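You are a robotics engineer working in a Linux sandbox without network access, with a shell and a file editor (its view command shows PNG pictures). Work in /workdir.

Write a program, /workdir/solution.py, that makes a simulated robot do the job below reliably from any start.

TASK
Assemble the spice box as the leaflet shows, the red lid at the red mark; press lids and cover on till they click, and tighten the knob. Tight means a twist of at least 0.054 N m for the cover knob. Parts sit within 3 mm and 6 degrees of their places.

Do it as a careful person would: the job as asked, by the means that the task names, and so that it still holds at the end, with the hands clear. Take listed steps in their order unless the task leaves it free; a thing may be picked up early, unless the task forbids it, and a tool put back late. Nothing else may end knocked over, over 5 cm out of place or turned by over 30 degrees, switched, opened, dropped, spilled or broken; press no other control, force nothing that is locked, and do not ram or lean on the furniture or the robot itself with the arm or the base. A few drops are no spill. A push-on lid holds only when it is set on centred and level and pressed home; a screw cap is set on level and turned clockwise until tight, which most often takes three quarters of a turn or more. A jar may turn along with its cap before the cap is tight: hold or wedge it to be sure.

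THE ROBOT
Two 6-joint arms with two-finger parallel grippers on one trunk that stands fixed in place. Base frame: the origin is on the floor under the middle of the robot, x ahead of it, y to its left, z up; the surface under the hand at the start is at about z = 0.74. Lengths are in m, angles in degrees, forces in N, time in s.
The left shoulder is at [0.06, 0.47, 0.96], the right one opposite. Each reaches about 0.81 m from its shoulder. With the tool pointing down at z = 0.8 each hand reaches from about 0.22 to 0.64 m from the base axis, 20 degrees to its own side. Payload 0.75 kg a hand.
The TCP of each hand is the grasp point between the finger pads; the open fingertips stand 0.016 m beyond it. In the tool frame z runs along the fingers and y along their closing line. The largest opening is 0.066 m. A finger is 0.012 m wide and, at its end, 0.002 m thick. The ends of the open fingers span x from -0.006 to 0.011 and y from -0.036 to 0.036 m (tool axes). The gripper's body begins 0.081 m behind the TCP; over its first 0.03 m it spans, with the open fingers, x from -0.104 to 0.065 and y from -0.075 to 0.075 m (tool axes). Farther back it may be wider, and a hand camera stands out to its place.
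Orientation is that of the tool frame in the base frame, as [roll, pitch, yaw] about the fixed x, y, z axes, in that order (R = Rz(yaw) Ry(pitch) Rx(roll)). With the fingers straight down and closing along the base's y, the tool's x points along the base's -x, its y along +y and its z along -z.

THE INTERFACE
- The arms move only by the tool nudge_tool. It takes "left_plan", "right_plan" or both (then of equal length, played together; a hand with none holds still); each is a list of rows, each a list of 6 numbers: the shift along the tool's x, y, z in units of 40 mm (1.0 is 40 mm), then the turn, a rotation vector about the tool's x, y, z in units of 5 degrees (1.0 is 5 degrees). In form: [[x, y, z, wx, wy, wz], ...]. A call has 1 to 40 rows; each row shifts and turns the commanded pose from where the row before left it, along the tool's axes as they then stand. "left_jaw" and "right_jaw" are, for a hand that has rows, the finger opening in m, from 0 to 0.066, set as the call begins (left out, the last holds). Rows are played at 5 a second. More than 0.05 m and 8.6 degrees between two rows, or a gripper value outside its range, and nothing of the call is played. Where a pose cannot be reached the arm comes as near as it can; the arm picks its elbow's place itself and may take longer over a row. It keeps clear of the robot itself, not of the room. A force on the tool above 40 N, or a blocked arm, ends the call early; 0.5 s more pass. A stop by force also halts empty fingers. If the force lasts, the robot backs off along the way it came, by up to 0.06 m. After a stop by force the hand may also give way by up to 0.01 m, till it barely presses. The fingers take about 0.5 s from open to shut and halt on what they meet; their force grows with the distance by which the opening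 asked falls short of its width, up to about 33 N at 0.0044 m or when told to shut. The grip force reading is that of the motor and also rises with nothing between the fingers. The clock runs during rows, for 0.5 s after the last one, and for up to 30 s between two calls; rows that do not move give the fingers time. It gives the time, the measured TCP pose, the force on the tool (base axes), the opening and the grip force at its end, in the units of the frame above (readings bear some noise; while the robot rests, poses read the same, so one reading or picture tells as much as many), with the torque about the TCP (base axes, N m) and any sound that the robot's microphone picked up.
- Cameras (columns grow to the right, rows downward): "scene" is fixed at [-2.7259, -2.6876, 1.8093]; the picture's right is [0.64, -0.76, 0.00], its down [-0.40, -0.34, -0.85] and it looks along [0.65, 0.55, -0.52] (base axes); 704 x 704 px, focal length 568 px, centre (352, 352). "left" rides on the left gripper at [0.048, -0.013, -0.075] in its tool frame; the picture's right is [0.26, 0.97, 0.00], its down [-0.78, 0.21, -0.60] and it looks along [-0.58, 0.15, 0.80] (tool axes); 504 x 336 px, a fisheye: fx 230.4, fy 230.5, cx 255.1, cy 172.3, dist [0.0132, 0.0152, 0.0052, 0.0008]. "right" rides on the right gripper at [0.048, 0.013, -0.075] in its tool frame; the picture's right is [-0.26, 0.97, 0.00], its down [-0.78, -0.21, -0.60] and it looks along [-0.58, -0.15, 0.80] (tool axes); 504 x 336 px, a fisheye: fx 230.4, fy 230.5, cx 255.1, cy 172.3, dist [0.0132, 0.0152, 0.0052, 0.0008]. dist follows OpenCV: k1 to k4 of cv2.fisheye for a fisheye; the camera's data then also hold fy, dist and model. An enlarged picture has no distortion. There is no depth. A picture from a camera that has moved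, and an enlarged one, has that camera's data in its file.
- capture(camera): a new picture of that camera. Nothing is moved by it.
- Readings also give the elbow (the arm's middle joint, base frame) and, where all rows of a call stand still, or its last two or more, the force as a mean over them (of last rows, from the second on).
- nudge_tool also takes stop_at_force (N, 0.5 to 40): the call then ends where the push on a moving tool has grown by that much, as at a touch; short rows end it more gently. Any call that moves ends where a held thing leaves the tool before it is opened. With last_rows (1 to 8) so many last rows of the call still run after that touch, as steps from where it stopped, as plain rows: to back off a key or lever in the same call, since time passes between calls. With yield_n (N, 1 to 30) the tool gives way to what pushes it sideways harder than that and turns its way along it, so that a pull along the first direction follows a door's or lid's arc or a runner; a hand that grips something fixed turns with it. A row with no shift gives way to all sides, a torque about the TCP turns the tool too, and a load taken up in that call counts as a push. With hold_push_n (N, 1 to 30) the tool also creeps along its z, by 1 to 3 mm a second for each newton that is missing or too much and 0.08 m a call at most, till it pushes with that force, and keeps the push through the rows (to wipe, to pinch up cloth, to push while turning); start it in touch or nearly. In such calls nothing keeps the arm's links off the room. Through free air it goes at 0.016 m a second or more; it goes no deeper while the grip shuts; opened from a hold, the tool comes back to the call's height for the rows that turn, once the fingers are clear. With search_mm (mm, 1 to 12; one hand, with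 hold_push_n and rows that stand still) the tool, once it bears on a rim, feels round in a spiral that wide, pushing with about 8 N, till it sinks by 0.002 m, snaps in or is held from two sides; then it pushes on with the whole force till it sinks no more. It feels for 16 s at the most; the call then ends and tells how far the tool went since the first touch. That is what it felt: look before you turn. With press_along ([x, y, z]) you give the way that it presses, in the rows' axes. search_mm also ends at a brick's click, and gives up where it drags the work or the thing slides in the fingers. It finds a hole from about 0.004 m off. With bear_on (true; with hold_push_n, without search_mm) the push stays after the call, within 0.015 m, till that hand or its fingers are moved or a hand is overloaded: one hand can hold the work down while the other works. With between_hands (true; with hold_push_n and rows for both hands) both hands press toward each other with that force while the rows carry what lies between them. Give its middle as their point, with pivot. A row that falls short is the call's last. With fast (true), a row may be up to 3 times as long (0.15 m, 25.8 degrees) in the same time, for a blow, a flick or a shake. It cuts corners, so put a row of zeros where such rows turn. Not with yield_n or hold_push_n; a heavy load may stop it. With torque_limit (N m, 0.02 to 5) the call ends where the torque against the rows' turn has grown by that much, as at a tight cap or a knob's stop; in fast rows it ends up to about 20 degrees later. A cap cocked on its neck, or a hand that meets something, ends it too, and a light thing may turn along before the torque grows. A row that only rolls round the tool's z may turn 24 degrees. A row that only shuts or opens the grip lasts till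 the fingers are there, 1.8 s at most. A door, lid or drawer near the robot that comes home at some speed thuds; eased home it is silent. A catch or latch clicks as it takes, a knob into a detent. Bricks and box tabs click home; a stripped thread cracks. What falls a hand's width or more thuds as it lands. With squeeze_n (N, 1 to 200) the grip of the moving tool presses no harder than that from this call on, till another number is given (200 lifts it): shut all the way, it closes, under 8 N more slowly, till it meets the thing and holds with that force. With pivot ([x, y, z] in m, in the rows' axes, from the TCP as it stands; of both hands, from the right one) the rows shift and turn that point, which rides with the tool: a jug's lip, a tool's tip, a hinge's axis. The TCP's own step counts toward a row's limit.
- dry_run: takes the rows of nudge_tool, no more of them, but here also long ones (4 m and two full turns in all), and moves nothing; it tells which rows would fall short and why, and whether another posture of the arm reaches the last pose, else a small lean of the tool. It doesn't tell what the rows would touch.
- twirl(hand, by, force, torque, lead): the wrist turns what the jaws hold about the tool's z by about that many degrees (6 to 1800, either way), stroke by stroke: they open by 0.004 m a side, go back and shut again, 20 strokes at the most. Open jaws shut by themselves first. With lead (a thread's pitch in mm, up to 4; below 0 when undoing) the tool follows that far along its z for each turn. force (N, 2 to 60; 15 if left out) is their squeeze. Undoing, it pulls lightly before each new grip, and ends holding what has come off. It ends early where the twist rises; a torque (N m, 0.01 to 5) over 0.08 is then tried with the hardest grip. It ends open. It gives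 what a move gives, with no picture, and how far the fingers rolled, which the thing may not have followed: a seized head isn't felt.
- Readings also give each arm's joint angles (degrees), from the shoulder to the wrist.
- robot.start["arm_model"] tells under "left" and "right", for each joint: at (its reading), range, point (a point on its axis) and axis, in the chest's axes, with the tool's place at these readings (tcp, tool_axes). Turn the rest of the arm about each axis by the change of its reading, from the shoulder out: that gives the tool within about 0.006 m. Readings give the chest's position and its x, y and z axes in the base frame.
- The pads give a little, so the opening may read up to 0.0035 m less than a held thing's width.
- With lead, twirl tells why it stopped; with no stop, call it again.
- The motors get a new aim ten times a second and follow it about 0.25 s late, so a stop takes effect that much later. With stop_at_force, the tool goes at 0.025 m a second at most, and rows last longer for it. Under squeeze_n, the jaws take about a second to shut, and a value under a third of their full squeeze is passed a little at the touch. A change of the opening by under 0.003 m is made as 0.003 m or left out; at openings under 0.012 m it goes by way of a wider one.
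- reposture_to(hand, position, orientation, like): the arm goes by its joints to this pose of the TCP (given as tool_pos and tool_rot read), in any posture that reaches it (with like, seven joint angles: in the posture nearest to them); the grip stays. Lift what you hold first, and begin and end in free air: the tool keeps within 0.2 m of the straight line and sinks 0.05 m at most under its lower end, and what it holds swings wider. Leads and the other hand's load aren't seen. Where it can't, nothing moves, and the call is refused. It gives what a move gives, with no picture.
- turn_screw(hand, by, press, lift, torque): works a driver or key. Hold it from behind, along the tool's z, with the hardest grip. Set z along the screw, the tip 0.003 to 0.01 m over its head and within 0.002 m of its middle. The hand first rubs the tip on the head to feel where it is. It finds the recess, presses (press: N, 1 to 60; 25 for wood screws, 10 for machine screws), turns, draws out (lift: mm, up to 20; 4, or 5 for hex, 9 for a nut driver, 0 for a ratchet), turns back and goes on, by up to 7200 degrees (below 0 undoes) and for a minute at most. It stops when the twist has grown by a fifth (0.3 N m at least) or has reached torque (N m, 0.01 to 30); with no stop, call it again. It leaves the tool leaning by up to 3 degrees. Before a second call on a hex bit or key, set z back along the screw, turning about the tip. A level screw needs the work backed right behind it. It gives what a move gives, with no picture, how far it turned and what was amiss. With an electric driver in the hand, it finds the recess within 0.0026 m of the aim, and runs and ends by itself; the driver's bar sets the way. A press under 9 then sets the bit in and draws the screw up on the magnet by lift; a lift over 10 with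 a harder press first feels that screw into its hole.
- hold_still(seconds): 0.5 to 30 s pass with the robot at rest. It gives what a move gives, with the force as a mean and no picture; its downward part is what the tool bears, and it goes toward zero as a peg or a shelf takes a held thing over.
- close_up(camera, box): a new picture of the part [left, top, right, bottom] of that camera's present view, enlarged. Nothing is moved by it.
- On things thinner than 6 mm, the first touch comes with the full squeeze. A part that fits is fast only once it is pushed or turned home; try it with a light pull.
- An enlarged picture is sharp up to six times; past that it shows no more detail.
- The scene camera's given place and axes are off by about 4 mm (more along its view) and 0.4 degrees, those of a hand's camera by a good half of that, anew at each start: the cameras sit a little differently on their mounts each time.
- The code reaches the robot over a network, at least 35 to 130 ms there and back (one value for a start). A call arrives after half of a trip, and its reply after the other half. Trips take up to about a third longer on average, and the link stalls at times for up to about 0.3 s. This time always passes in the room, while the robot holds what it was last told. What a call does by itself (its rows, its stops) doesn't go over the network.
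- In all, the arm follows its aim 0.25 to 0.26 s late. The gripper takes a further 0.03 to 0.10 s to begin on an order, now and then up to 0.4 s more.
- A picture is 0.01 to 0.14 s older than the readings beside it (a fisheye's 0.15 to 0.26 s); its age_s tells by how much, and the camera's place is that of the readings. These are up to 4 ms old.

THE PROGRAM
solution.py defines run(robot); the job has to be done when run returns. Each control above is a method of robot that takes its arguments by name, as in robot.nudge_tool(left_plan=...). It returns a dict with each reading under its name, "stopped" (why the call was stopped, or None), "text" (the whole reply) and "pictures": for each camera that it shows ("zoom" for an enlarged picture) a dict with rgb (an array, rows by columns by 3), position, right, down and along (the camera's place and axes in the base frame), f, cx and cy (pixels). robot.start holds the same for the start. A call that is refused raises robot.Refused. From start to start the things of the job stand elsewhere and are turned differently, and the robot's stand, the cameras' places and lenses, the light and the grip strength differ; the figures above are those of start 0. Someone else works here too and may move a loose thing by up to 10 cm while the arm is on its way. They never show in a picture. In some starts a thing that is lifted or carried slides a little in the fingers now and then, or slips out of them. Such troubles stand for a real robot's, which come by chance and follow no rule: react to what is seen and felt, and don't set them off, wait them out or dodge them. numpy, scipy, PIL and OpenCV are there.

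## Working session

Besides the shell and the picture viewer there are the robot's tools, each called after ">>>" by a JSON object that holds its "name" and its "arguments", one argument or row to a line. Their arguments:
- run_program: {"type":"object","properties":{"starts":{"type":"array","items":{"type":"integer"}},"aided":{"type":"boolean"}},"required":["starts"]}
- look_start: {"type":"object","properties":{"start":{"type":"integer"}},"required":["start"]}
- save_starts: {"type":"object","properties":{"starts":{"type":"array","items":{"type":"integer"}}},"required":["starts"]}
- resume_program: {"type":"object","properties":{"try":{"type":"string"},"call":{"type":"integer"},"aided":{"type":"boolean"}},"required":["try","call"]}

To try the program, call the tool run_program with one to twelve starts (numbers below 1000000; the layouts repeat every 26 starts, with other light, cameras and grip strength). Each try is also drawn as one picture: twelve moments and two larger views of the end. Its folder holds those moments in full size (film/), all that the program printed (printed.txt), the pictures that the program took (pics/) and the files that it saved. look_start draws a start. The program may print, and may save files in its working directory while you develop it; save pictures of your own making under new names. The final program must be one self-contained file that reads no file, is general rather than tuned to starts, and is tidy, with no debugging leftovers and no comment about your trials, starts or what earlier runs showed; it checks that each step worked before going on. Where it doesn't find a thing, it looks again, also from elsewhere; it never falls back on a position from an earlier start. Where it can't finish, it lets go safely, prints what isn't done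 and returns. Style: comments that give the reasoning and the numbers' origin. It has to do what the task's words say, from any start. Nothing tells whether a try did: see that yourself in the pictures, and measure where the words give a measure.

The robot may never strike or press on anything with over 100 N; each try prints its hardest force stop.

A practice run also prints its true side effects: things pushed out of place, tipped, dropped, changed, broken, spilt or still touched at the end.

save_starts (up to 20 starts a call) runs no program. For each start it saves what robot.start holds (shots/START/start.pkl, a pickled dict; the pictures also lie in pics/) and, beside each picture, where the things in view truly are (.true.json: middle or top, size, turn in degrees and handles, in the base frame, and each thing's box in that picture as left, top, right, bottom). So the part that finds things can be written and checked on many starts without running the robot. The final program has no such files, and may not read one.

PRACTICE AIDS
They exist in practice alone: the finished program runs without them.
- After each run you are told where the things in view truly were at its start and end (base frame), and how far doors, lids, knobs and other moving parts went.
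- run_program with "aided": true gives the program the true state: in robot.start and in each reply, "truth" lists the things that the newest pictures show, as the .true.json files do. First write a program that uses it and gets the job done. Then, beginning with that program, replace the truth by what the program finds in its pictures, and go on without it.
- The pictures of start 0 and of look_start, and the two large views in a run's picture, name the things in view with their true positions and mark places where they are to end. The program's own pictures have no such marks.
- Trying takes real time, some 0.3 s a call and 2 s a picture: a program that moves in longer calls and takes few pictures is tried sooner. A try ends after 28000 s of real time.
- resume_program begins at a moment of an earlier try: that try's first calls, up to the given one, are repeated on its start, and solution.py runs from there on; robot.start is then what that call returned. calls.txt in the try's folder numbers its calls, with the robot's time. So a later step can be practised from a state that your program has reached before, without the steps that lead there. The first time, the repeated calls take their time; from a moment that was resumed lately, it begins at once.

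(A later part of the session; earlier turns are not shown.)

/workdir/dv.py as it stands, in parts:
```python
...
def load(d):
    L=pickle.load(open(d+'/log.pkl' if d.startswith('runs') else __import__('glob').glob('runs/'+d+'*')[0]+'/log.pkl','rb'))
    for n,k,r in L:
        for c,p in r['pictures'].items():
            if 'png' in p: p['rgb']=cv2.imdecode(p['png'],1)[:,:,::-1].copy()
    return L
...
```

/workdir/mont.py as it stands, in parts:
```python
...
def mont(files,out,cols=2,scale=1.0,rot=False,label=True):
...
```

```bash
cd /workdir && ls -la && ls runs && wc -l *.py && cat vis0.py
```

```text
total 11628
drwxr-xr-x  7 agent agent     4096 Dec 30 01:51 .
drwxr-xr-x 22 root  root      4096 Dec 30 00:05 ..
-rw-r--r--  1 agent agent     4910 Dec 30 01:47 arm0.py
-rw-r--r--  1 agent agent     2044 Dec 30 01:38 base1.py
-rw-r--r--  1 agent agent     1265 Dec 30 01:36 dv.py
-rw-r--r--  1 agent agent     1158 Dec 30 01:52 e.py
-rw-r--r--  1 agent agent     1424 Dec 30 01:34 exp1.py
-rw-r--r--  1 agent agent 11787795 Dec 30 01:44 geo.pkl
-rw-r--r--  1 agent agent     1354 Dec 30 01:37 kin.py
-rw-r--r--  1 agent agent     1627 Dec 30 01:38 logw.py
-rw-r--r--  1 agent agent      804 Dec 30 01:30 mont.py
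drwxr-xr-x  2 agent agent     4096 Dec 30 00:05 pics
drwxr-xr-x 16 agent agent     4096 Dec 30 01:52 runs
drwxr-xr-x 15 agent agent     4096 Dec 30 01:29 shots
-rw-r--r--  1 agent agent    16239 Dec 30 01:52 solution.py
drwxr-xr-x  3 agent agent     4096 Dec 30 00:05 start0
-rw-r--r--  1 agent agent      743 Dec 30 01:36 t1.py
-rw-r--r--  1 agent agent      457 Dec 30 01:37 t2.py
-rw-r--r--  1 agent agent     1625 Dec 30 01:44 t3.py
-rw-r--r--  1 agent agent      526 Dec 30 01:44 t4.py
-rw-r--r--  1 agent agent      424 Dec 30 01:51 t5.py
-rw-r--r--  1 agent agent     1666 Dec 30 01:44 tomo.py
drwxr-xr-x  2 agent agent     4096 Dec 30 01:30 v
-rw-r--r--  1 agent agent     8544 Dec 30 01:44 vis0.py
002_start1
003_start1
004_start0
004_start1
004_start7
005_start0
005_start1
005_start7
006_start27
006_start8
007_start1
008_start0
009_start0
010_start4
   96 arm0.py
   44 base1.py
   26 dv.py
   21 e.py
   29 exp1.py
   30 kin.py
   36 logw.py
   16 mont.py
  304 solution.py
   18 t1.py
   10 t2.py
   28 t3.py
   10 t4.py
    9 t5.py
   23 tomo.py
  151 vis0.py
  851 total
import numpy as np, cv2
from scipy.spatial.transform import Rotation as Rot
from scipy.ndimage import gaussian_filter1d

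def unit(v): return v / (np.linalg.norm(v, axis=-1, keepdims=True) + 1e-12)
def rotvec(v): return Rot.from_rotvec(v).as_matrix()

class View:
    def __init__(s, pic):
        s.pic = pic; s.rgb = pic['rgb']
        s.R = Rot.from_matrix(np.array([pic['right'], pic['down'], pic['along']]).T).as_matrix()
        s.t = np.array(pic['position'], float)
        s.img = cv2.GaussianBlur(np.sqrt(s.rgb.astype(np.float32) + 6) * 16, (0, 0), 0.7)
        s.h, s.w = s.rgb.shape[:2]
        s.mask = np.ones((s.h, s.w), bool)
    def project(s, X):
        p = s.pic
        if 'dist' in p:
            r = np.hypot(X[..., 0], X[..., 1]) + 1e-12; t = np.arctan2(r, X[..., 2]); k = p['dist']; t2 = t * t
            d = t * (1 + t2 * (k[0] + t2 * (k[1] + t2 * (k[2] + t2 * k[3])))) / r
        else: d = 1 / np.maximum(X[..., 2], 1e-4)
        return np.stack([p['cx'] - .5 + p['f'] * d * X[..., 0], p['cy'] - .5 + p.get('fy', p['f']) * d * X[..., 1]], -1)
    def sees(s, uv, m=2):
        i = np.round(uv).astype(int)
        ok = (i[..., 0] >= m) & (i[..., 0] < s.w - m) & (i[..., 1] >= m) & (i[..., 1] < s.h - m)
        return ok & s.mask[np.clip(i[..., 1], 0, s.h - 1), np.clip(i[..., 0], 0, s.w - 1)]
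    def sample(s, uv, img=None):
        return cv2.remap(s.img if img is None else img, uv.astype(np.float32), None, cv2.INTER_LINEAR, borderMode=cv2.BORDER_REPLICATE)

def hidden(X, eye, prof):
    """X, eye in the solid's frame."""
    D = eye - X; D = unit(D); X = X + D * 0.0004
    far = np.linalg.norm(eye - X, axis=1)
    out = np.zeros(len(X), bool)
    a0 = D[:, 0] ** 2 + D[:, 1] ** 2; b0 = X[:, 0] * D[:, 0] + X[:, 1] * D[:, 1]; c0 = X[:, 0] ** 2 + X[:, 1] ** 2
    near = np.nonzero(c0 - np.minimum(b0, 0) ** 2 / (a0 + 1e-12) < prof[:, 0].max() ** 2)[0]
    a0, b0, c0, z, dz, far = a0[near], b0[near], c0[near], X[near, 2], D[near, 2], far[near]
    hit = np.zeros(len(near), bool)
    for (r1, z1), (r2, z2) in zip(prof[:-1], prof[1:]):
        if abs(z2 - z1) < 1e-5:
            t = (z1 - z) / (dz + 1e-12); rr = a0 * t * t + 2 * b0 * t + c0
            hit |= (t > 0) & (t < far) & ((rr - r1 * r1) * (rr - r2 * r2) < 0)
        else:
            k = (r2 - r1) / (z2 - z1); e = r1 + k * (z - z1); f = k * dz
            a = a0 - f * f + 1e-12; b = b0 - e * f; disc = b * b - a * (c0 - e * e); rt = np.sqrt(np.maximum(disc, 0))
            for t in ((-b - rt) / a, (-b + rt) / a):
                zz = z + t * dz
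                hit |= (disc > 1e-8) & (t > 0) & (t < far) & ((zz - z1) * (zz - z2) < 0)
    out[near] = hit
    return out

def outline(prof, eye, step):
    P, T, I = [], [], []
    for k, (r, z) in enumerate(prof):
        if r > 0:
            n = max(12, int(2 * np.pi * r / step)); a = (np.arange(n) + .37 * k) * 2 * np.pi / n
            P.append(np.c_[r * np.cos(a), r * np.sin(a), np.full(n, z)]); T.append(np.c_[-np.sin(a), np.cos(a), np.zeros(n)]); I.append(np.full(n, k))
    d = np.hypot(*eye[:2]); b = np.arctan2(eye[1], eye[0])
    for k, ((r1, z1), (r2, z2)) in enumerate(zip(prof[:-1], prof[1:])):
        if abs(r1 - r2) < 3e-4 and z2 - z1 > 0.004 and d > 1.05 * r1:
            n = max(2, int((z2 - z1) / step)); z = z1 + (np.arange(n) + .5) / n * (z2 - z1)
            for a in (b - np.arccos(r1 / d), b + np.arccos(r1 / d)):
                P.append(np.c_[np.full(n, r1 * np.cos(a)), np.full(n, r1 * np.sin(a)), z]); T.append(np.tile([0, 0, 1.], (n, 1))); I.append(np.full(n, 100 + k))
    return np.vstack(P), np.vstack(T), np.concatenate(I)

def edges(view, model, R, t, others=(), px=5):
    """model: list of (profile, offset); R,t: model to camera."""
    eye = -R.T @ t
    P, T, I = [], [], []
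    for j, (prof, off) in enumerate(model):
        p, tt, i = outline(prof, eye - off, px * np.linalg.norm(eye - off) / view.pic['f'])
        P.append(p + off); T.append(tt); I.append(i + 1000 * j)
    P, T, I = np.vstack(P), np.vstack(T), np.concatenate(I)
    X = P @ R.T + t
    ok = view.sees(view.project(X)) & (X[:, 2] > 0.01)
    P, T, I, X = P[ok], T[ok], I[ok], X[ok]
    for m, Rm, tm in [(model, R, t), *others]:
        for prof, off in m:
            ok = ~hidden((X - tm) @ Rm - off, -Rm.T @ tm - off, prof)
            P, T, I, X = P[ok], T[ok], I[ok], X[ok]
    return P, T, I

def profiles(view, X, T, reach, e0=3.0):
    uv = view.project(X); tan = unit(view.project(X + 1e-4 * T) - uv); nor = np.c_[-tan[:, 1], tan[:, 0]]
    s = np.arange(-int(2 * reach) - 2, int(2 * reach) + 3) * 0.5
    at = uv[:, None] + s[None, :, None] * nor[:, None]
    v = sum(view.sample(at + k * tan[:, None]) for k in (-1.5, 0, 1.5)) / 3
    g = np.sqrt(((v[:, 2:] - v[:, :-2]) ** 2).mean(-1)); s = s[1:-1]
    peak = np.zeros_like(g); l, c, r = g[:, :-2], g[:, 1:-1], g[:, 2:]
    ok = (c > l) & (c >= r) & view.sees(at[:, 2:-2], 0)
    i, j = np.nonzero(ok); d = 0.5 * (l[i, j] - r[i, j]) / (l[i, j] - 2 * c[i, j] + r[i, j] - 1e-9)
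    w = c[i, j] ** 2 / (c[i, j] ** 2 + e0 ** 2)
    np.add.at(peak, (i, j + 1), w * (1 - abs(d))); np.add.at(peak, (i, j + 1 + np.sign(d).astype(int)), w * abs(d))
    return uv, nor, s, peak

def jac(view, X, nor, c):
    uv = view.project(X)
    G = np.stack([((view.project(X + 1e-5 * e) - uv) * nor).sum(1) / 1e-5 for e in np.eye(3)], 1)
    return np.c_[G, np.cross(X - c, G)]

def solve(J, s, peak, mu, C, sig0, starts, rng, neff=150., fine=0.7):
    """maximise sum log(eps + edge nearness) + prior; x: correction."""
    N = len(J); k = min(1., neff / N); Ci = np.linalg.inv(C)
    x = np.vstack([np.zeros(len(mu)), mu + rng.standard_normal((starts - 1, len(mu))) @ np.linalg.cholesky(C).T])
    sig = max(sig0, fine); rows = np.arange(N)[None]
    while True:
        ker = lambda a: gaussian_filter1d(a, 2 * sig, axis=1, mode='constant') * (2 * sig * 2.507)
        A = ker(peak); M = ker(peak * s) / (A + 1e-6); eps = 0.15 + 0.5 * A.mean(1, keepdims=True)
        W = A / (A + eps); L = np.log1p(A / eps)
        for it in range(5):
            d = x @ J.T; u = np.clip((d - s[0]) * 2, 0, len(s) - 1.001); i = u.astype(int); f = u - i
            look = lambda Z: Z[rows, i] * (1 - f) + Z[rows, i + 1] * f
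            w = look(W) * k / sig ** 2
            H = np.einsum('kn,ni,nj->kij', w, J, J, optimize=True) + Ci
            x = x + 1.5 * np.linalg.solve(H, ((w * (look(M) - d)) @ J + (mu - x) @ Ci)[..., None])[..., 0]
        score = k * look(L).sum(1) - 0.5 * np.einsum('ki,ij,kj->k', x - mu, Ci, x - mu)
        o = np.argsort(-score)
        if sig <= fine: b = o[0]; return x[b], np.linalg.inv(H[b]), look(np.minimum(A, 1))[b], score[b]
        x = x[o[:max(4, len(o) // 2)]]; sig = max(fine, sig / 1.6)

def fit(view, model, R, t, C, others=(), pivot=np.zeros(3), starts=24, px=5, rounds=3):
    rng = np.random.default_rng(0); R0, c0 = R, R @ pivot + t; c = c0.copy()
    for rd in range(rounds):
        P, T, I = edges(view, model, R, c - R @ pivot, others, px)
        if len(P) < 20: return R, c - R @ pivot, 0., C
        X = (P - pivot) @ R.T + c; T = T @ R.T
        uv = view.project(X); tan = unit(view.project(X + 1e-4 * T) - uv)
        J = jac(view, X, np.c_[-tan[:, 1], tan[:, 0]], c)
        spread = np.sqrt(np.mean(np.einsum('ni,ij,nj->n', J, C, J)))
        mu = np.r_[c0 - c, Rot.from_matrix(R0 @ R.T).as_rotvec()]
        if rd == 0:
            uv, nor, s, peak = profiles(view, X, T, min(70, 4 + 3 * spread))
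            x, Cp, hit, sc = solve(J, s, peak, mu, C, max(1.2, spread / 3), starts, rng)
        else:
            uv, nor, s, peak = profiles(view, X, T, 8)
            x, Cp, hit, sc = solve(J, s, peak, mu, C, 1.5 if rd == 1 else .7, 1, rng)
        c = c + x[:3]; R = rotvec(x[3:]) @ R
    return R, c - R @ pivot, hit.mean(), Cp

def mm(*p): return np.array(p, float) / 1000
def cov(Rc, pos, ang):
    """diagonal in the base frame; Rc: camera to base."""
    B = np.kron(np.eye(2), Rc.T)
    return B @ np.diag(np.r_[np.broadcast_to(pos, 3) / 1000, np.radians(np.broadcast_to(ang, 3))] ** 2) @ B.T
def overlay(view, items, s=2):
    im = cv2.resize(view.rgb[:, :, ::-1], None, fx=s, fy=s, interpolation=cv2.INTER_CUBIC)
    for k, (m, R, t) in enumerate(items):
        P, T, I = edges(view, m, R, t, [x for j, x in enumerate(items) if j != k], 6)
        for u in view.project(P @ R.T + t):
            cv2.circle(im, (int(((u[0] + .5) * s - .5) * 16), int(((u[1] + .5) * s - .5) * 16)), 9, [(0, 255, 0), (255, 0, 255), (0, 255, 255)][k % 3], -1, cv2.LINE_AA, 4)
    return im
```

```bash
cd /workdir && cat arm0.py && cat logw.py && cat dv.py && cat t3.py && cat mont.py && cat tomo.py
```

```text
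UP = np.array([0., 0., 1.])
DOWN = np.diag([-1., 1., -1.])
JOINTS = [0, 1, 3, 4, 5, 6]
PLAY = np.radians([0.27, 0.68, 0.38, 0.15, 0.24, 0.25])
def yawed(a): return rotvec([0, 0, a])
def angle_of(R): return Rot.from_matrix(R).as_rotvec()

class Arm:
    def __init__(s, robot, name):
        s.robot, s.name = robot, name
        m = robot.start['arm_model'][name]; chest = np.array(robot.start['chest position'])
        s.q0 = np.radians(m['at'])[JOINTS]; s.points = np.array(m['point'])[JOINTS] + chest
        s.axes = unit(np.array(m['axis'])[JOINTS]); s.tcp0 = np.array(m['tcp']) + chest
        s.R0 = Rot.from_matrix(np.array(m['tool_axes']).T).as_matrix()
        s.shoulder = s.points[1]
        s.play = PLAY.copy(); s.side = np.zeros(6)
        s.read(robot.start); s.resync()
    def fk(s, q):
        R = np.eye(3); t = np.zeros(3); A = []; P = []
        for axis, point, Ri in zip(s.axes, s.points, rotvec(s.axes * (q - s.q0)[:, None])):
            A.append(R @ axis); P.append(R @ point + t)
            t = t + R @ (point - Ri @ point); R = R @ Ri
        p = R @ s.tcp0 + t; A = np.array(A)
        return p, R @ s.R0, np.vstack([np.cross(A, p - np.array(P)).T, A.T])
    def ik(s, p, R, q):
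        for _ in range(25):
            pp, RR, J = s.fk(q); e = np.r_[p - pp, angle_of(R @ RR.T)]
            if abs(e).max() < 1e-5: return q
            d = np.linalg.solve(J.T @ J + 1e-6 * np.eye(6), J.T @ e); q = q + d / max(1, abs(d).max() / 0.3)
        raise ValueError('out of reach %s' % p)
    def read(s, r):
        s.reply = r; n = s.name
        s.p = np.array(r[n + '_tool_pos']); s.R = Rot.from_euler('xyz', r[n + '_tool_rot'], degrees=True).as_matrix()
        s.q = s.ik(s.p, s.R, np.radians(r[n + '_joint angles'])[JOINTS])
        s.width = r[n + '_gripper_width']; s.force = np.array(r.get(n + '_mean force', r[n + '_force']))
    def sag(s, q):
        J = s.fk(q)[2]
        return np.radians([0, 2.25 * J[2, 1], 1.3 * J[2, 2], 0, 1.5 * J[2, 4], 0])
    def resync(s):
        s.bias = np.zeros(6); s.aim = s.q + s.sag(s.q); s.side = np.zeros(6)
    def ori(s, p, tilt, turn=0.):
        d = p - s.shoulder
        return yawed(np.arctan2(d[1], d[0]) + np.radians(turn)) @ rotvec([0, -np.radians(tilt), 0]) @ DOWN
    def send(s, aims, **k):
        p, R, _ = s.fk(s.aim); rows = []
        for a in aims:
            pn, Rn, _ = s.fk(a)
            rows.append([float(x) for x in np.r_[R.T @ (pn - p) / 0.04, np.degrees(angle_of(R.T @ Rn)) / 5]]); p, R = pn, Rn
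        if 'jaw' in k: k[s.name + '_jaw'] = k.pop('jaw')
        r = s.robot.nudge_tool(**{s.name + '_plan': rows}, **k)
        s.aim = aims[-1]; s.read(r)
        if r['stopped'] or 'out of reach' in r['text']: s.resync()
        return r
    def follow(s, qs, **k):
        q0 = s.q; last = s.q; aims = []; side = s.side.copy()
        for q in qs:
            moves = abs(q - last) > np.radians(0.04)
            side[moves] = np.sign(q - last)[moves]; last = np.where(moves, q, last)
            aims.append(q + s.sag(q) + s.bias + s.play * side)
        r = s.send(aims, **k)
        if not r['stopped']:
            s.side = side
            lag = s.aim - s.q - s.sag(s.q) - s.play * side
            s.lag = lag
            s.bias = np.where(side != 0, lag, s.bias)
        return r
    def path(s, poses, step):
        qs = []; p0, R0, q = s.p, s.R, s.q
        def polar(p, R):
            d = p - s.shoulder; a = np.arctan2(d[1], d[0]); return np.array([a, np.hypot(d[0], d[1]), p[2]]), yawed(-a) @ R
        for p1, R1 in poses:
            (c0, L0), (c1, L1) = polar(p0, R0), polar(p1, R1); turn = angle_of(L0.T @ L1)
            n = int(max(1, np.ceil(np.linalg.norm(p1 - p0) / step), np.ceil(np.degrees(np.linalg.norm(angle_of(R0.T @ R1))) / 5)))
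            for f in np.arange(1, n + 1) / n:
                a, D, z = c0 + f * (c1 - c0)
                q = s.ik(np.array([s.shoulder[0] + D * np.cos(a), s.shoulder[1] + D * np.sin(a), z]), yawed(a) @ L0 @ rotvec(f * turn), q); qs.append(q)
            p0, R0 = p1, R1
        return qs
    def move(s, *poses, step=0.025, **k):
        qs = s.path(poses, step)
        for i in range(0, len(qs), 38): r = s.follow(qs[i:i + 38] + qs[i:i + 38][-1:], **k)
        return r
    def settle(s, p, R, tol=0.0006, tries=6):
        for i in range(tries):
            e = p - s.p; turn = np.degrees(np.linalg.norm(angle_of(R @ s.R.T)))
            if np.linalg.norm(e * [1, 1, .6]) < tol and turn < 0.8: break
            if turn > 0.8: q = s.ik(p, R, s.q)
            else: q = s.q + np.r_[np.linalg.solve(s.fk(s.q)[2][:3, :3], e), 0, 0, 0]
            s.follow([q, q])
        return i
    def grip(s, width, **k):
        return s.send([s.aim] * 4, jaw=width, **k)
    def look(s, box=None):
        r = s.robot.close_up(camera=s.name, box=box) if box else s.robot.capture(camera=s.name)
        return View(r['pictures']['zoom' if box else s.name])

# ---- development wrapper: logs every call ----
import pickle as _pk, re as _re
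class _Log:
    def __init__(s, robot):
        s._r = robot; s.start = robot.start; s.Refused = robot.Refused; s.log = []; s.n = 0
        s._add('start', {}, robot.start)
    def _add(s, name, k, r):
        d = {a: b for a, b in r.items() if a != 'pictures'}
        d['pictures'] = {c: {a: b for a, b in p.items() if a != 'rgb'} for c, p in r.get('pictures', {}).items()}
        for c, p in r.get('pictures', {}).items():
            if name != 'start' or c != 'scene':
                d['pictures'][c]['png'] = cv2.imencode('.jpg', p['rgb'][:, :, ::-1], [1, 97])[1]
                p['n'] = s.n
        s.log.append((name, k, d))
    def __getattr__(s, name):
        f = getattr(s._r, name)
        def g(**k):
            r = f(**k); s.n += 1
            s._add(name, k, r)
            ex = [l for l in r['text'].split('\n') if not _re.match(r'(clock|left_|right_|chest|\w+ joints allow|[\d.]+ times|picture)', l) and l.strip()]
            ex = [l for l in ex if l != 'taken']
            if ex or r.get('stopped'): print('   #%d %s:' % (s.n, name), r.get('stopped'), '|', ' / '.join(ex)[:600])
            return r
        return g
_run = run
def run(robot):
    L = _Log(robot)
    import sys, traceback
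    out = sys.stdout; sys.stdout = open('out.txt', 'w')
    try: _run(L)
    except Exception: traceback.print_exc(file=sys.stdout); print(traceback.format_exc()[-500:], file=out)
    finally:
        sys.stdout.close(); sys.stdout = out
        _pk.dump(L.log, open('log.pkl', 'wb'))
        print(open('out.txt').read()[-200:])
import numpy as np, cv2, pickle
from scipy.spatial.transform import Rotation as Rot
np.set_printoptions(suppress=True,linewidth=160,precision=4)
def load(d):
    L=pickle.load(open(d+'/log.pkl' if d.startswith('runs') else __import__('glob').glob('runs/'+d+'*')[0]+'/log.pkl','rb'))
    for n,k,r in L:
        for c,p in r['pictures'].items():
            if 'png' in p: p['rgb']=cv2.imdecode(p['png'],1)[:,:,::-1].copy()
    return L
def camR(p):
    M=np.array([p['right'],p['down'],p['along']]).T
    u,s,v=np.linalg.svd(M);return u@v
def proj(p,X):
    X=np.asarray(X,float)
    if 'dist' in p:
        r=np.hypot(X[...,0],X[...,1])+1e-12;t=np.arctan2(r,X[...,2]);k=p['dist'];t2=t*t
        d=t*(1+t2*(k[0]+t2*(k[1]+t2*(k[2]+t2*k[3]))))/r
        return np.stack([p['cx']-.5+p['f']*d*X[...,0],p['cy']-.5+p['fy']*d*X[...,1]],-1)
    return np.stack([p['cx']-.5+p['f']*X[...,0]/X[...,2],p['cy']-.5+p['f']*X[...,1]/X[...,2]],-1)
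def circ(c,r,n=72):
    a=np.linspace(0,2*np.pi,n,endpoint=False)
    return np.array(c)+r*np.stack([np.cos(a),np.sin(a),0*a],1)
def draw(im,p,R,t,X,col,s=1):
    uv=proj(p,(X-t)@R)
    for u in uv:
        if abs(u).max()<5000: cv2.circle(im,(int(round(((u[0]+.5)*s-.5)*16)),int(round(((u[1]+.5)*s-.5)*16))),10,col,-1,cv2.LINE_AA,4)
from dv import *
from vis0 import *
from mont import mont
import time
O=np.zeros(3)
TIN=mm((0,0),(105.5,0),(105.5,20),(103.5,22),(102,22),(102,32),(100,32),(100,3),(0,3))
RING=mm((28.3,3),(28.3,12),(27.3,12),(25.3,9),(25.3,3))
def tinm(p=.063): return [(TIN,O)]+[(RING,np.array([p*(k<6)*np.cos(k*np.pi/3),p*(k<6)*np.sin(k*np.pi/3),0])) for k in range(7)]
CUP=mm((0,0),(23.5,0),(24.3,1),(24.3,44),(23.5,45),(22.3,45),(22.3,4),(20,2),(0,2))
LID=mm((0,0),(22,0),(22,6),(25,6),(25,9),(24,10),(7,10),(7,20.5),(5.5,22),(0,22))
KNOB=mm((0,0),(9,0),(9,14),(15,14),(15,24),(13,26),(0,26))
BOSS=mm((12,50),(12,64),(11,65),(2.9,65),(2.9,74),(2,75),(0,75))
if __name__=='__main__':
  L=load('007_start1');ims=[];T={}
  for n,k,r in L:
    for o in r['truth']: T[o['name']]=o
  Z=[r['pictures']['zoom'] for n,k,r in L if n=='close_up']
  names=['spice tin']*2+['clear cover']*2+['orange cup lid']*2+['cover knob']*2+['spice tin']*2+['cup']*2+['white cup lid']*2
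  T['cup']=dict(centre=[.276,.264,0],yaw=0)
  out=[]
  for p,nm in zip(Z,names):
    v=View(p);o=T[nm];X=np.array([*o['centre'][:2],.74])
    m=tinm() if 'tin' in nm else [({'ver':BOSS,'lid':LID,'nob':KNOB,'cup':CUP}[nm[-3:]],O)]
    R=v.R.T@rotvec([0,0,np.radians(o['yaw']+30)]);t=v.R.T@(X-v.t);t0=time.time()
    R2,t2,h,C=fit(v,m,R,t,cov(v.R,4,2),pivot=np.array([0,0,{'ver':.065,'cup':.04}.get(nm[-3:],.01)]),starts=64)
    print(nm,round(h,2),v.R@(t2-t)*1000,v.R@Rot.from_matrix(R2@R.T).as_rotvec(degrees=True),round(time.time()-t0,2))
    ims.append(overlay(v,[(m,R2,t2)],1));out.append((nm,p,R2,t2))
  mont(ims,'v/a.png',5,.8,True);pickle.dump(out,open('geo.pkl','wb'))
import sys,cv2,numpy as np
def mont(files,out,cols=2,scale=1.0,rot=False,label=True):
    ims=[]
    for f in files:
        im=cv2.imread(f) if isinstance(f,str) else f
        if rot: im=im[::-1,::-1].copy()
        if scale!=1: im=cv2.resize(im,None,fx=scale,fy=scale,interpolation=cv2.INTER_CUBIC if scale>1 else cv2.INTER_AREA)
        if label and isinstance(f,str): cv2.putText(im,f[-28:],(2,12),0,0.4,(0,255,255),1)
        ims.append(im)
    h=max(i.shape[0] for i in ims);w=max(i.shape[1] for i in ims)
    rows=(len(ims)+cols-1)//cols
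    M=np.zeros((rows*h,cols*w,3),np.uint8)
    for k,i in enumerate(ims): M[k//cols*h:k//cols*h+i.shape[0],k%cols*w:k%cols*w+i.shape[1]]=i
    cv2.imwrite(out,M)
if __name__=='__main__':
    mont(sys.argv[4:],sys.argv[1],int(sys.argv[2]),float(sys.argv[3]))
from dv import *
from vis0 import *
def tomo(obs,rr,zz,offs=(np.zeros(3),),n=180,e0=4,vis=None):
    S=np.zeros((len(zz),len(rr)));a=np.arange(n)*2*np.pi/n;cs=np.c_[np.cos(a),np.sin(a),0*a];tg=np.c_[-np.sin(a),np.cos(a),0*a]
    for v,R,t in obs:
        gx=cv2.Sobel(v.img,cv2.CV_32F,1,0)/8;gy=cv2.Sobel(v.img,cv2.CV_32F,0,1)/8
        # thin edges
        m=np.sqrt((gx**2+gy**2).mean(-1));ux=(gx*np.sign(gx.sum(-1,keepdims=True))).sum(-1)
        lap=np.maximum(m-cv2.GaussianBlur(m,(0,0),2),0);w=(lap**2/(lap**2+1.0)).astype(np.float32)*v.mask
        for off in offs:
            for iz,z in enumerate(zz):
                P=(rr[:,None,None]*cs+[0,0,z])/1000+off;X=P@R.T+t;uv=v.project(X);tn=unit(v.project(X+1e-4*tg@R.T)-uv)
                GX=v.sample(uv,gx);GY=v.sample(uv,gy);gn=((GX*-tn[...,1:]+GY*tn[...,:1])**2).sum(-1);gt=((GX*tn[...,:1]+GY*tn[...,1:])**2).sum(-1)
                S[iz]+=(v.sample(uv,w)*(gn/(gn+gt+1e-3))**6*v.sees(uv)).mean(1)
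    return S
def show(S,rr,zz,prof,ppm=20):
    k=ppm*(rr[1]-rr[0]);im=cv2.applyColorMap((np.clip(S/S.max(),0,1)**1.3*255).astype(np.uint8),cv2.COLORMAP_INFERNO)
    im=cv2.resize(im,None,fx=k,fy=k,interpolation=cv2.INTER_CUBIC)[::-1].copy();H=im.shape[0]
    f=lambda r,z:(int((r-rr[0])*ppm+k/2),int(H-(z-zz[0])*ppm-k/2))
    for r in np.arange(np.ceil(rr[0]/2)*2,rr[-1],2): cv2.putText(im,'%d'%r,(f(r,0)[0]-6,H-8),0,.35,(255,255,255));cv2.line(im,(f(r,0)[0],H-5),(f(r,0)[0],H),(255,255,255))
    for z in np.arange(np.ceil(zz[0]/2)*2,zz[-1],2): cv2.putText(im,'-%d'%z,(0,f(0,z)[1]+3),0,.35,(255,255,255))
    for a,b in zip(prof[:-1]*1000,prof[1:]*1000): cv2.line(im,f(*a),f(*b),(0,255,0),1)
    return im
```

```bash
cd /workdir && cat > t6.py <<'E'
from dv import *
from mont import mont
L=load('009')
for i,(n,k,r) in enumerate(L):
    if r['pictures']: print(i,n,k,[ (c,p['rgb'].shape if 'rgb' in p else None) for c,p in r['pictures'].items()][0][0], end=' | ')
print()
print(L[0][2]['text'][:3000])
for o in L[-1][2]['truth']: print(o)
E
python3 t6.py; nproc; free -g
```

```text
0 start {} scene | 13 capture {'camera': 'right'} right | 14 close_up {'camera': 'right', 'box': [176, 15, 353, 192]} zoom | 22 capture {'camera': 'right'} right | 23 close_up {'camera': 'right', 'box': [138, 14, 397, 273]} zoom | 31 capture {'camera': 'right'} right | 32 close_up {'camera': 'right', 'box': [138, 0, 383, 245]} zoom | 36 capture {'camera': 'right'} right | 37 close_up {'camera': 'right', 'box': [107, 0, 393, 286]} zoom | 45 capture {'camera': 'right'} right | 46 close_up {'camera': 'right', 'box': [75, 0, 395, 320]} zoom | 53 capture {'camera': 'right'} right | 54 close_up {'camera': 'right', 'box': [111, 0, 374, 262]} zoom | 62 capture {'camera': 'right'} right | 63 close_up {'camera':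 'right', 'box': [148, 0, 411, 263]} zoom | 72 capture {'camera': 'right'} right | 73 close_up {'camera': 'right', 'box': [165, 80, 345, 260]} zoom | 75 capture {'camera': 'right'} right | 76 close_up {'camera': 'right', 'box': [165, 80, 345, 260]} zoom | 78 capture {'camera': 'right'} right | 79 close_up {'camera': 'right', 'box': [165, 80, 345, 260]} zoom | 81 capture {'camera': 'right'} right | 82 close_up {'camera': 'right', 'box': [165, 80, 345, 260]} zoom | 84 capture {'camera': 'right'} right | 85 close_up {'camera': 'right', 'box': [165, 80, 345, 260]} zoom | 87 capture {'camera': 'right'} right | 88 close_up {'camera': 'right', 'box': [165, 80, 345, 260]} zoom | 99 capture {'camera': 'left'} left | 100 close_up {'camera': 'left', 'box': [156, 16, 333, 192]} zoom | 108 capture {'camera': 'left'} left | 109 close_up {'camera': 'left', 'box': [131, 8, 326, 203]} zoom | 117 capture {'camera': 'left'} left | 118 close_up {'camera': 'left', 'box': [163, 20, 364, 221]} zoom | 124 capture {'camera': 'left'} left | 125 close_up {'camera': 'left', 'box': [109, 15, 367, 273]} zoom | 128 capture {'camera': 'left'} left | 129 close_up {'camera': 'left', 'box': [128, 0, 373, 245]} zoom | 137 capture {'camera': 'left'} left | 138 close_up {'camera': 'left', 'box': [116, 0, 400, 284]} zoom | 146 capture {'camera': 'left'} left | 147 close_up {'camera': 'left', 'box': [116, 0, 435, 319]} zoom | 155 capture {'camera': 'left'} left | 156 close_up {'camera': 'left', 'box': [97, 0, 365, 267]} zoom | 160 capture {'camera': 'left'} left | 161 close_up {'camera': 'left', 'box': [134, 0, 396, 261]} zoom | 167 capture {'camera': 'left'} left | 168 close_up {'camera': 'left', 'box': [165, 80, 345, 260]} zoom | 170 capture {'camera': 'left'} left | 171 close_up {'camera': 'left', 'box': [165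, 80, 345, 260]} zoom | 173 capture {'camera': 'left'} left | 174 close_up {'camera': 'left', 'box': [165, 80, 345, 260]} zoom | 176 capture {'camera': 'left'} left | 177 close_up {'camera': 'left', 'box': [165, 80, 345, 260]} zoom | 179 capture {'camera': 'left'} left | 180 close_up {'camera': 'left', 'box': [165, 80, 345, 260]} zoom | 182 capture {'camera': 'left'} left | 183 close_up {'camera': 'left', 'box': [165, 80, 345, 260]} zoom | 202 capture {'camera': 'left'} left | 207 capture {'camera': 'left'} left | 
clock: 0.0
left_tool_pos: [0.4483, 0.3613, 1.0325]
left_tool_rot: [179.6, -1.1, 179.9]
left_force: [-1.1, 0.0, -0.5]
left_wrist_torque: [0.01, 0.0, -0.03]
left_gripper_width: 0.066
left_grasp_force: 0.0
left_joint angles: [15.7, 9.4, 0.0, 83.3, -0.1, 88.5, 15.6]
left_elbow: [0.164, 0.4409, 1.2459]
right_tool_pos: [0.2858, -0.0314, 1.0363]
right_tool_rot: [-178.8, -0.7, -179.5]
right_force: [-0.7, 0.3, -0.8]
right_wrist_torque: [-0.01, -0.02, -0.01]
right_gripper_width: 0.066
right_grasp_force: 0.1
right_joint angles: [62.7, 30.0, 0.0, 51.2, 0.1, 100.2, 62.2]
right_elbow: [0.152, -0.291, 1.19]
chest position: [-0.0001, 0.0001, 0.9599]
chest axes: [[1.0, 0.0, 0.0], [0.0, 1.0, 0.0], [0.0, 0.0, 1.0]]
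{'name': 'spice tin', 'centre': [0.406, 0.014, 0.756], 'size': [0.211, 0.211, 0.032], 'yaw': -91.0, 'tilt': 0, 'foot_top_z': [0.74, 0.772]}
{'name': 'spice cup', 'centre': [0.476, 0.222, 0.762], 'size': [0.049, 0.049, 0.045], 'yaw': 6.0, 'tilt': 0, 'foot_top_z': [0.74, 0.785]}
{'name': 'spice cup', 'centre': [0.561, 0.364, 0.762], 'size': [0.049, 0.049, 0.045], 'yaw': -8.0, 'tilt': 0, 'foot_top_z': [0.74, 0.785]}
{'name': 'spice cup', 'centre': [0.244, 0.171, 0.762], 'size': [0.049, 0.049, 0.045], 'yaw': 20.0, 'tilt': 0, 'foot_top_z': [0.74, 0.785]}
{'name': 'spice cup', 'centre': [0.326, 0.284, 0.762], 'size': [0.049, 0.049, 0.045], 'yaw': 157.0, 'tilt': 0, 'foot_top_z': [0.74, 0.785]}
{'name': 'spice cup', 'centre': [0.454, 0.296, 0.762], 'size': [0.049, 0.049, 0.045], 'yaw': 158.0, 'tilt': 0, 'foot_top_z': [0.74, 0.785]}
{'name': 'red cup lid', 'centre': [0.594, -0.09, 0.751], 'size': [0.05, 0.05, 0.022], 'yaw': -41.0, 'tilt': 0, 'foot_top_z': [0.74, 0.762]}
{'name': 'yellow cup lid', 'centre': [0.558, 0.164, 0.751], 'size': [0.05, 0.05, 0.022], 'yaw': -93.0, 'tilt': 0, 'foot_top_z': [0.74, 0.762]}
{'name': 'green cup lid', 'centre': [0.624, -0.289, 0.751], 'size': [0.05, 0.05, 0.022], 'yaw': -92.0, 'tilt': 0, 'foot_top_z': [0.74, 0.762]}
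{'name': 'black cup lid', 'centre': [0.557, -0.007, 0.751], 'size': [0.05, 0.05, 0.022], 'yaw': -91.0, 'tilt': 0, 'foot_top_z': [0.74, 0.762]}
{'name': 'white cup lid', 'centre': [0.575, 0.282, 0.751], 'size': [0.05, 0.05, 0.022], 'yaw': -89.0, 'tilt': 0, 'foot_top_z': [0.74, 0.762]}
{'name': 'blue cup lid', 'centre': [0.596, 0.088, 0.751], 'size': [0.05, 0.05, 0.022], 'yaw': -79.0, 'tilt': 0, 'foot_top_z': [0.74, 0.762]}
{'name': 'orange cup lid', 'centre': [0.575, -0.182, 0.751], 'size': [0.05, 0.05, 0.022], 'yaw': -147.0, 'tilt': 0, 'foot_top_z': [0.74, 0.762]}
{'name': 'clear cover', 'centre': [0.299, -0.254, 0.777], 'size': [0.212, 0.212, 0.075], 'yaw': -87.0, 'tilt': 0, 'foot_top_z': [0.74, 0.815]}
{'name': 'cover knob', 'centre': [0.543, -0.269, 0.753], 'size': [0.03, 0.03, 0.026], 'yaw': 24.0, 'tilt': 0, 'foot_top_z': [0.74, 0.766]}
{'name': 'drum handle', 'centre': [0.395, 0.52, 0.778], 'size': [0.148, 0.024, 0.044], 'yaw': -90.0, 'tilt': 0, 'foot_top_z': [0.756, 0.8]}
2
               total        used        free      shared  buff/cache   available
Mem:               3           0           3           0           0           3
Swap:              0           0           0
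```

View /workdir/start0/pics/000_right.png

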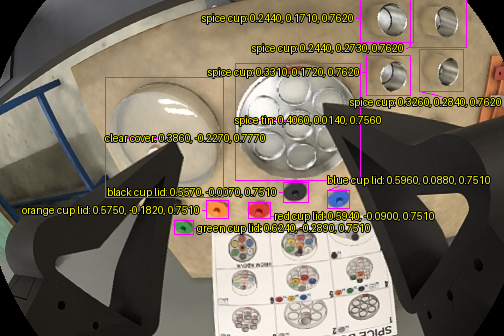

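View /workdir/start0/pics/000_left.png

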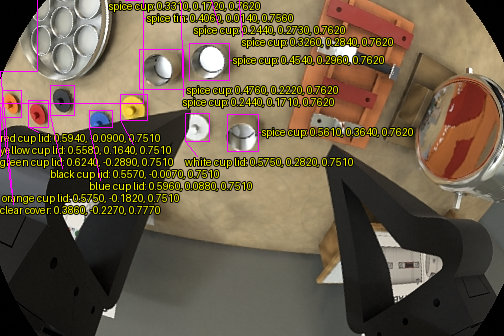

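```bash
cd /workdir && cat > t6.py <<'E'
from dv import *
from mont import mont
L=load('009')
g=lambda i:list(L[i][2]['pictures'].values())[0]['rgb'][:,:,::-1]
mont([g(i) for i in (14,23,32,46,54,63)],'v/a.png',3,1,True)
mont([g(i) for i in (72,75,78,81,84,87,202,207,45)],'v/b.png',3,1,True)
E
python3 t6.py
```

```text
(no output)
```

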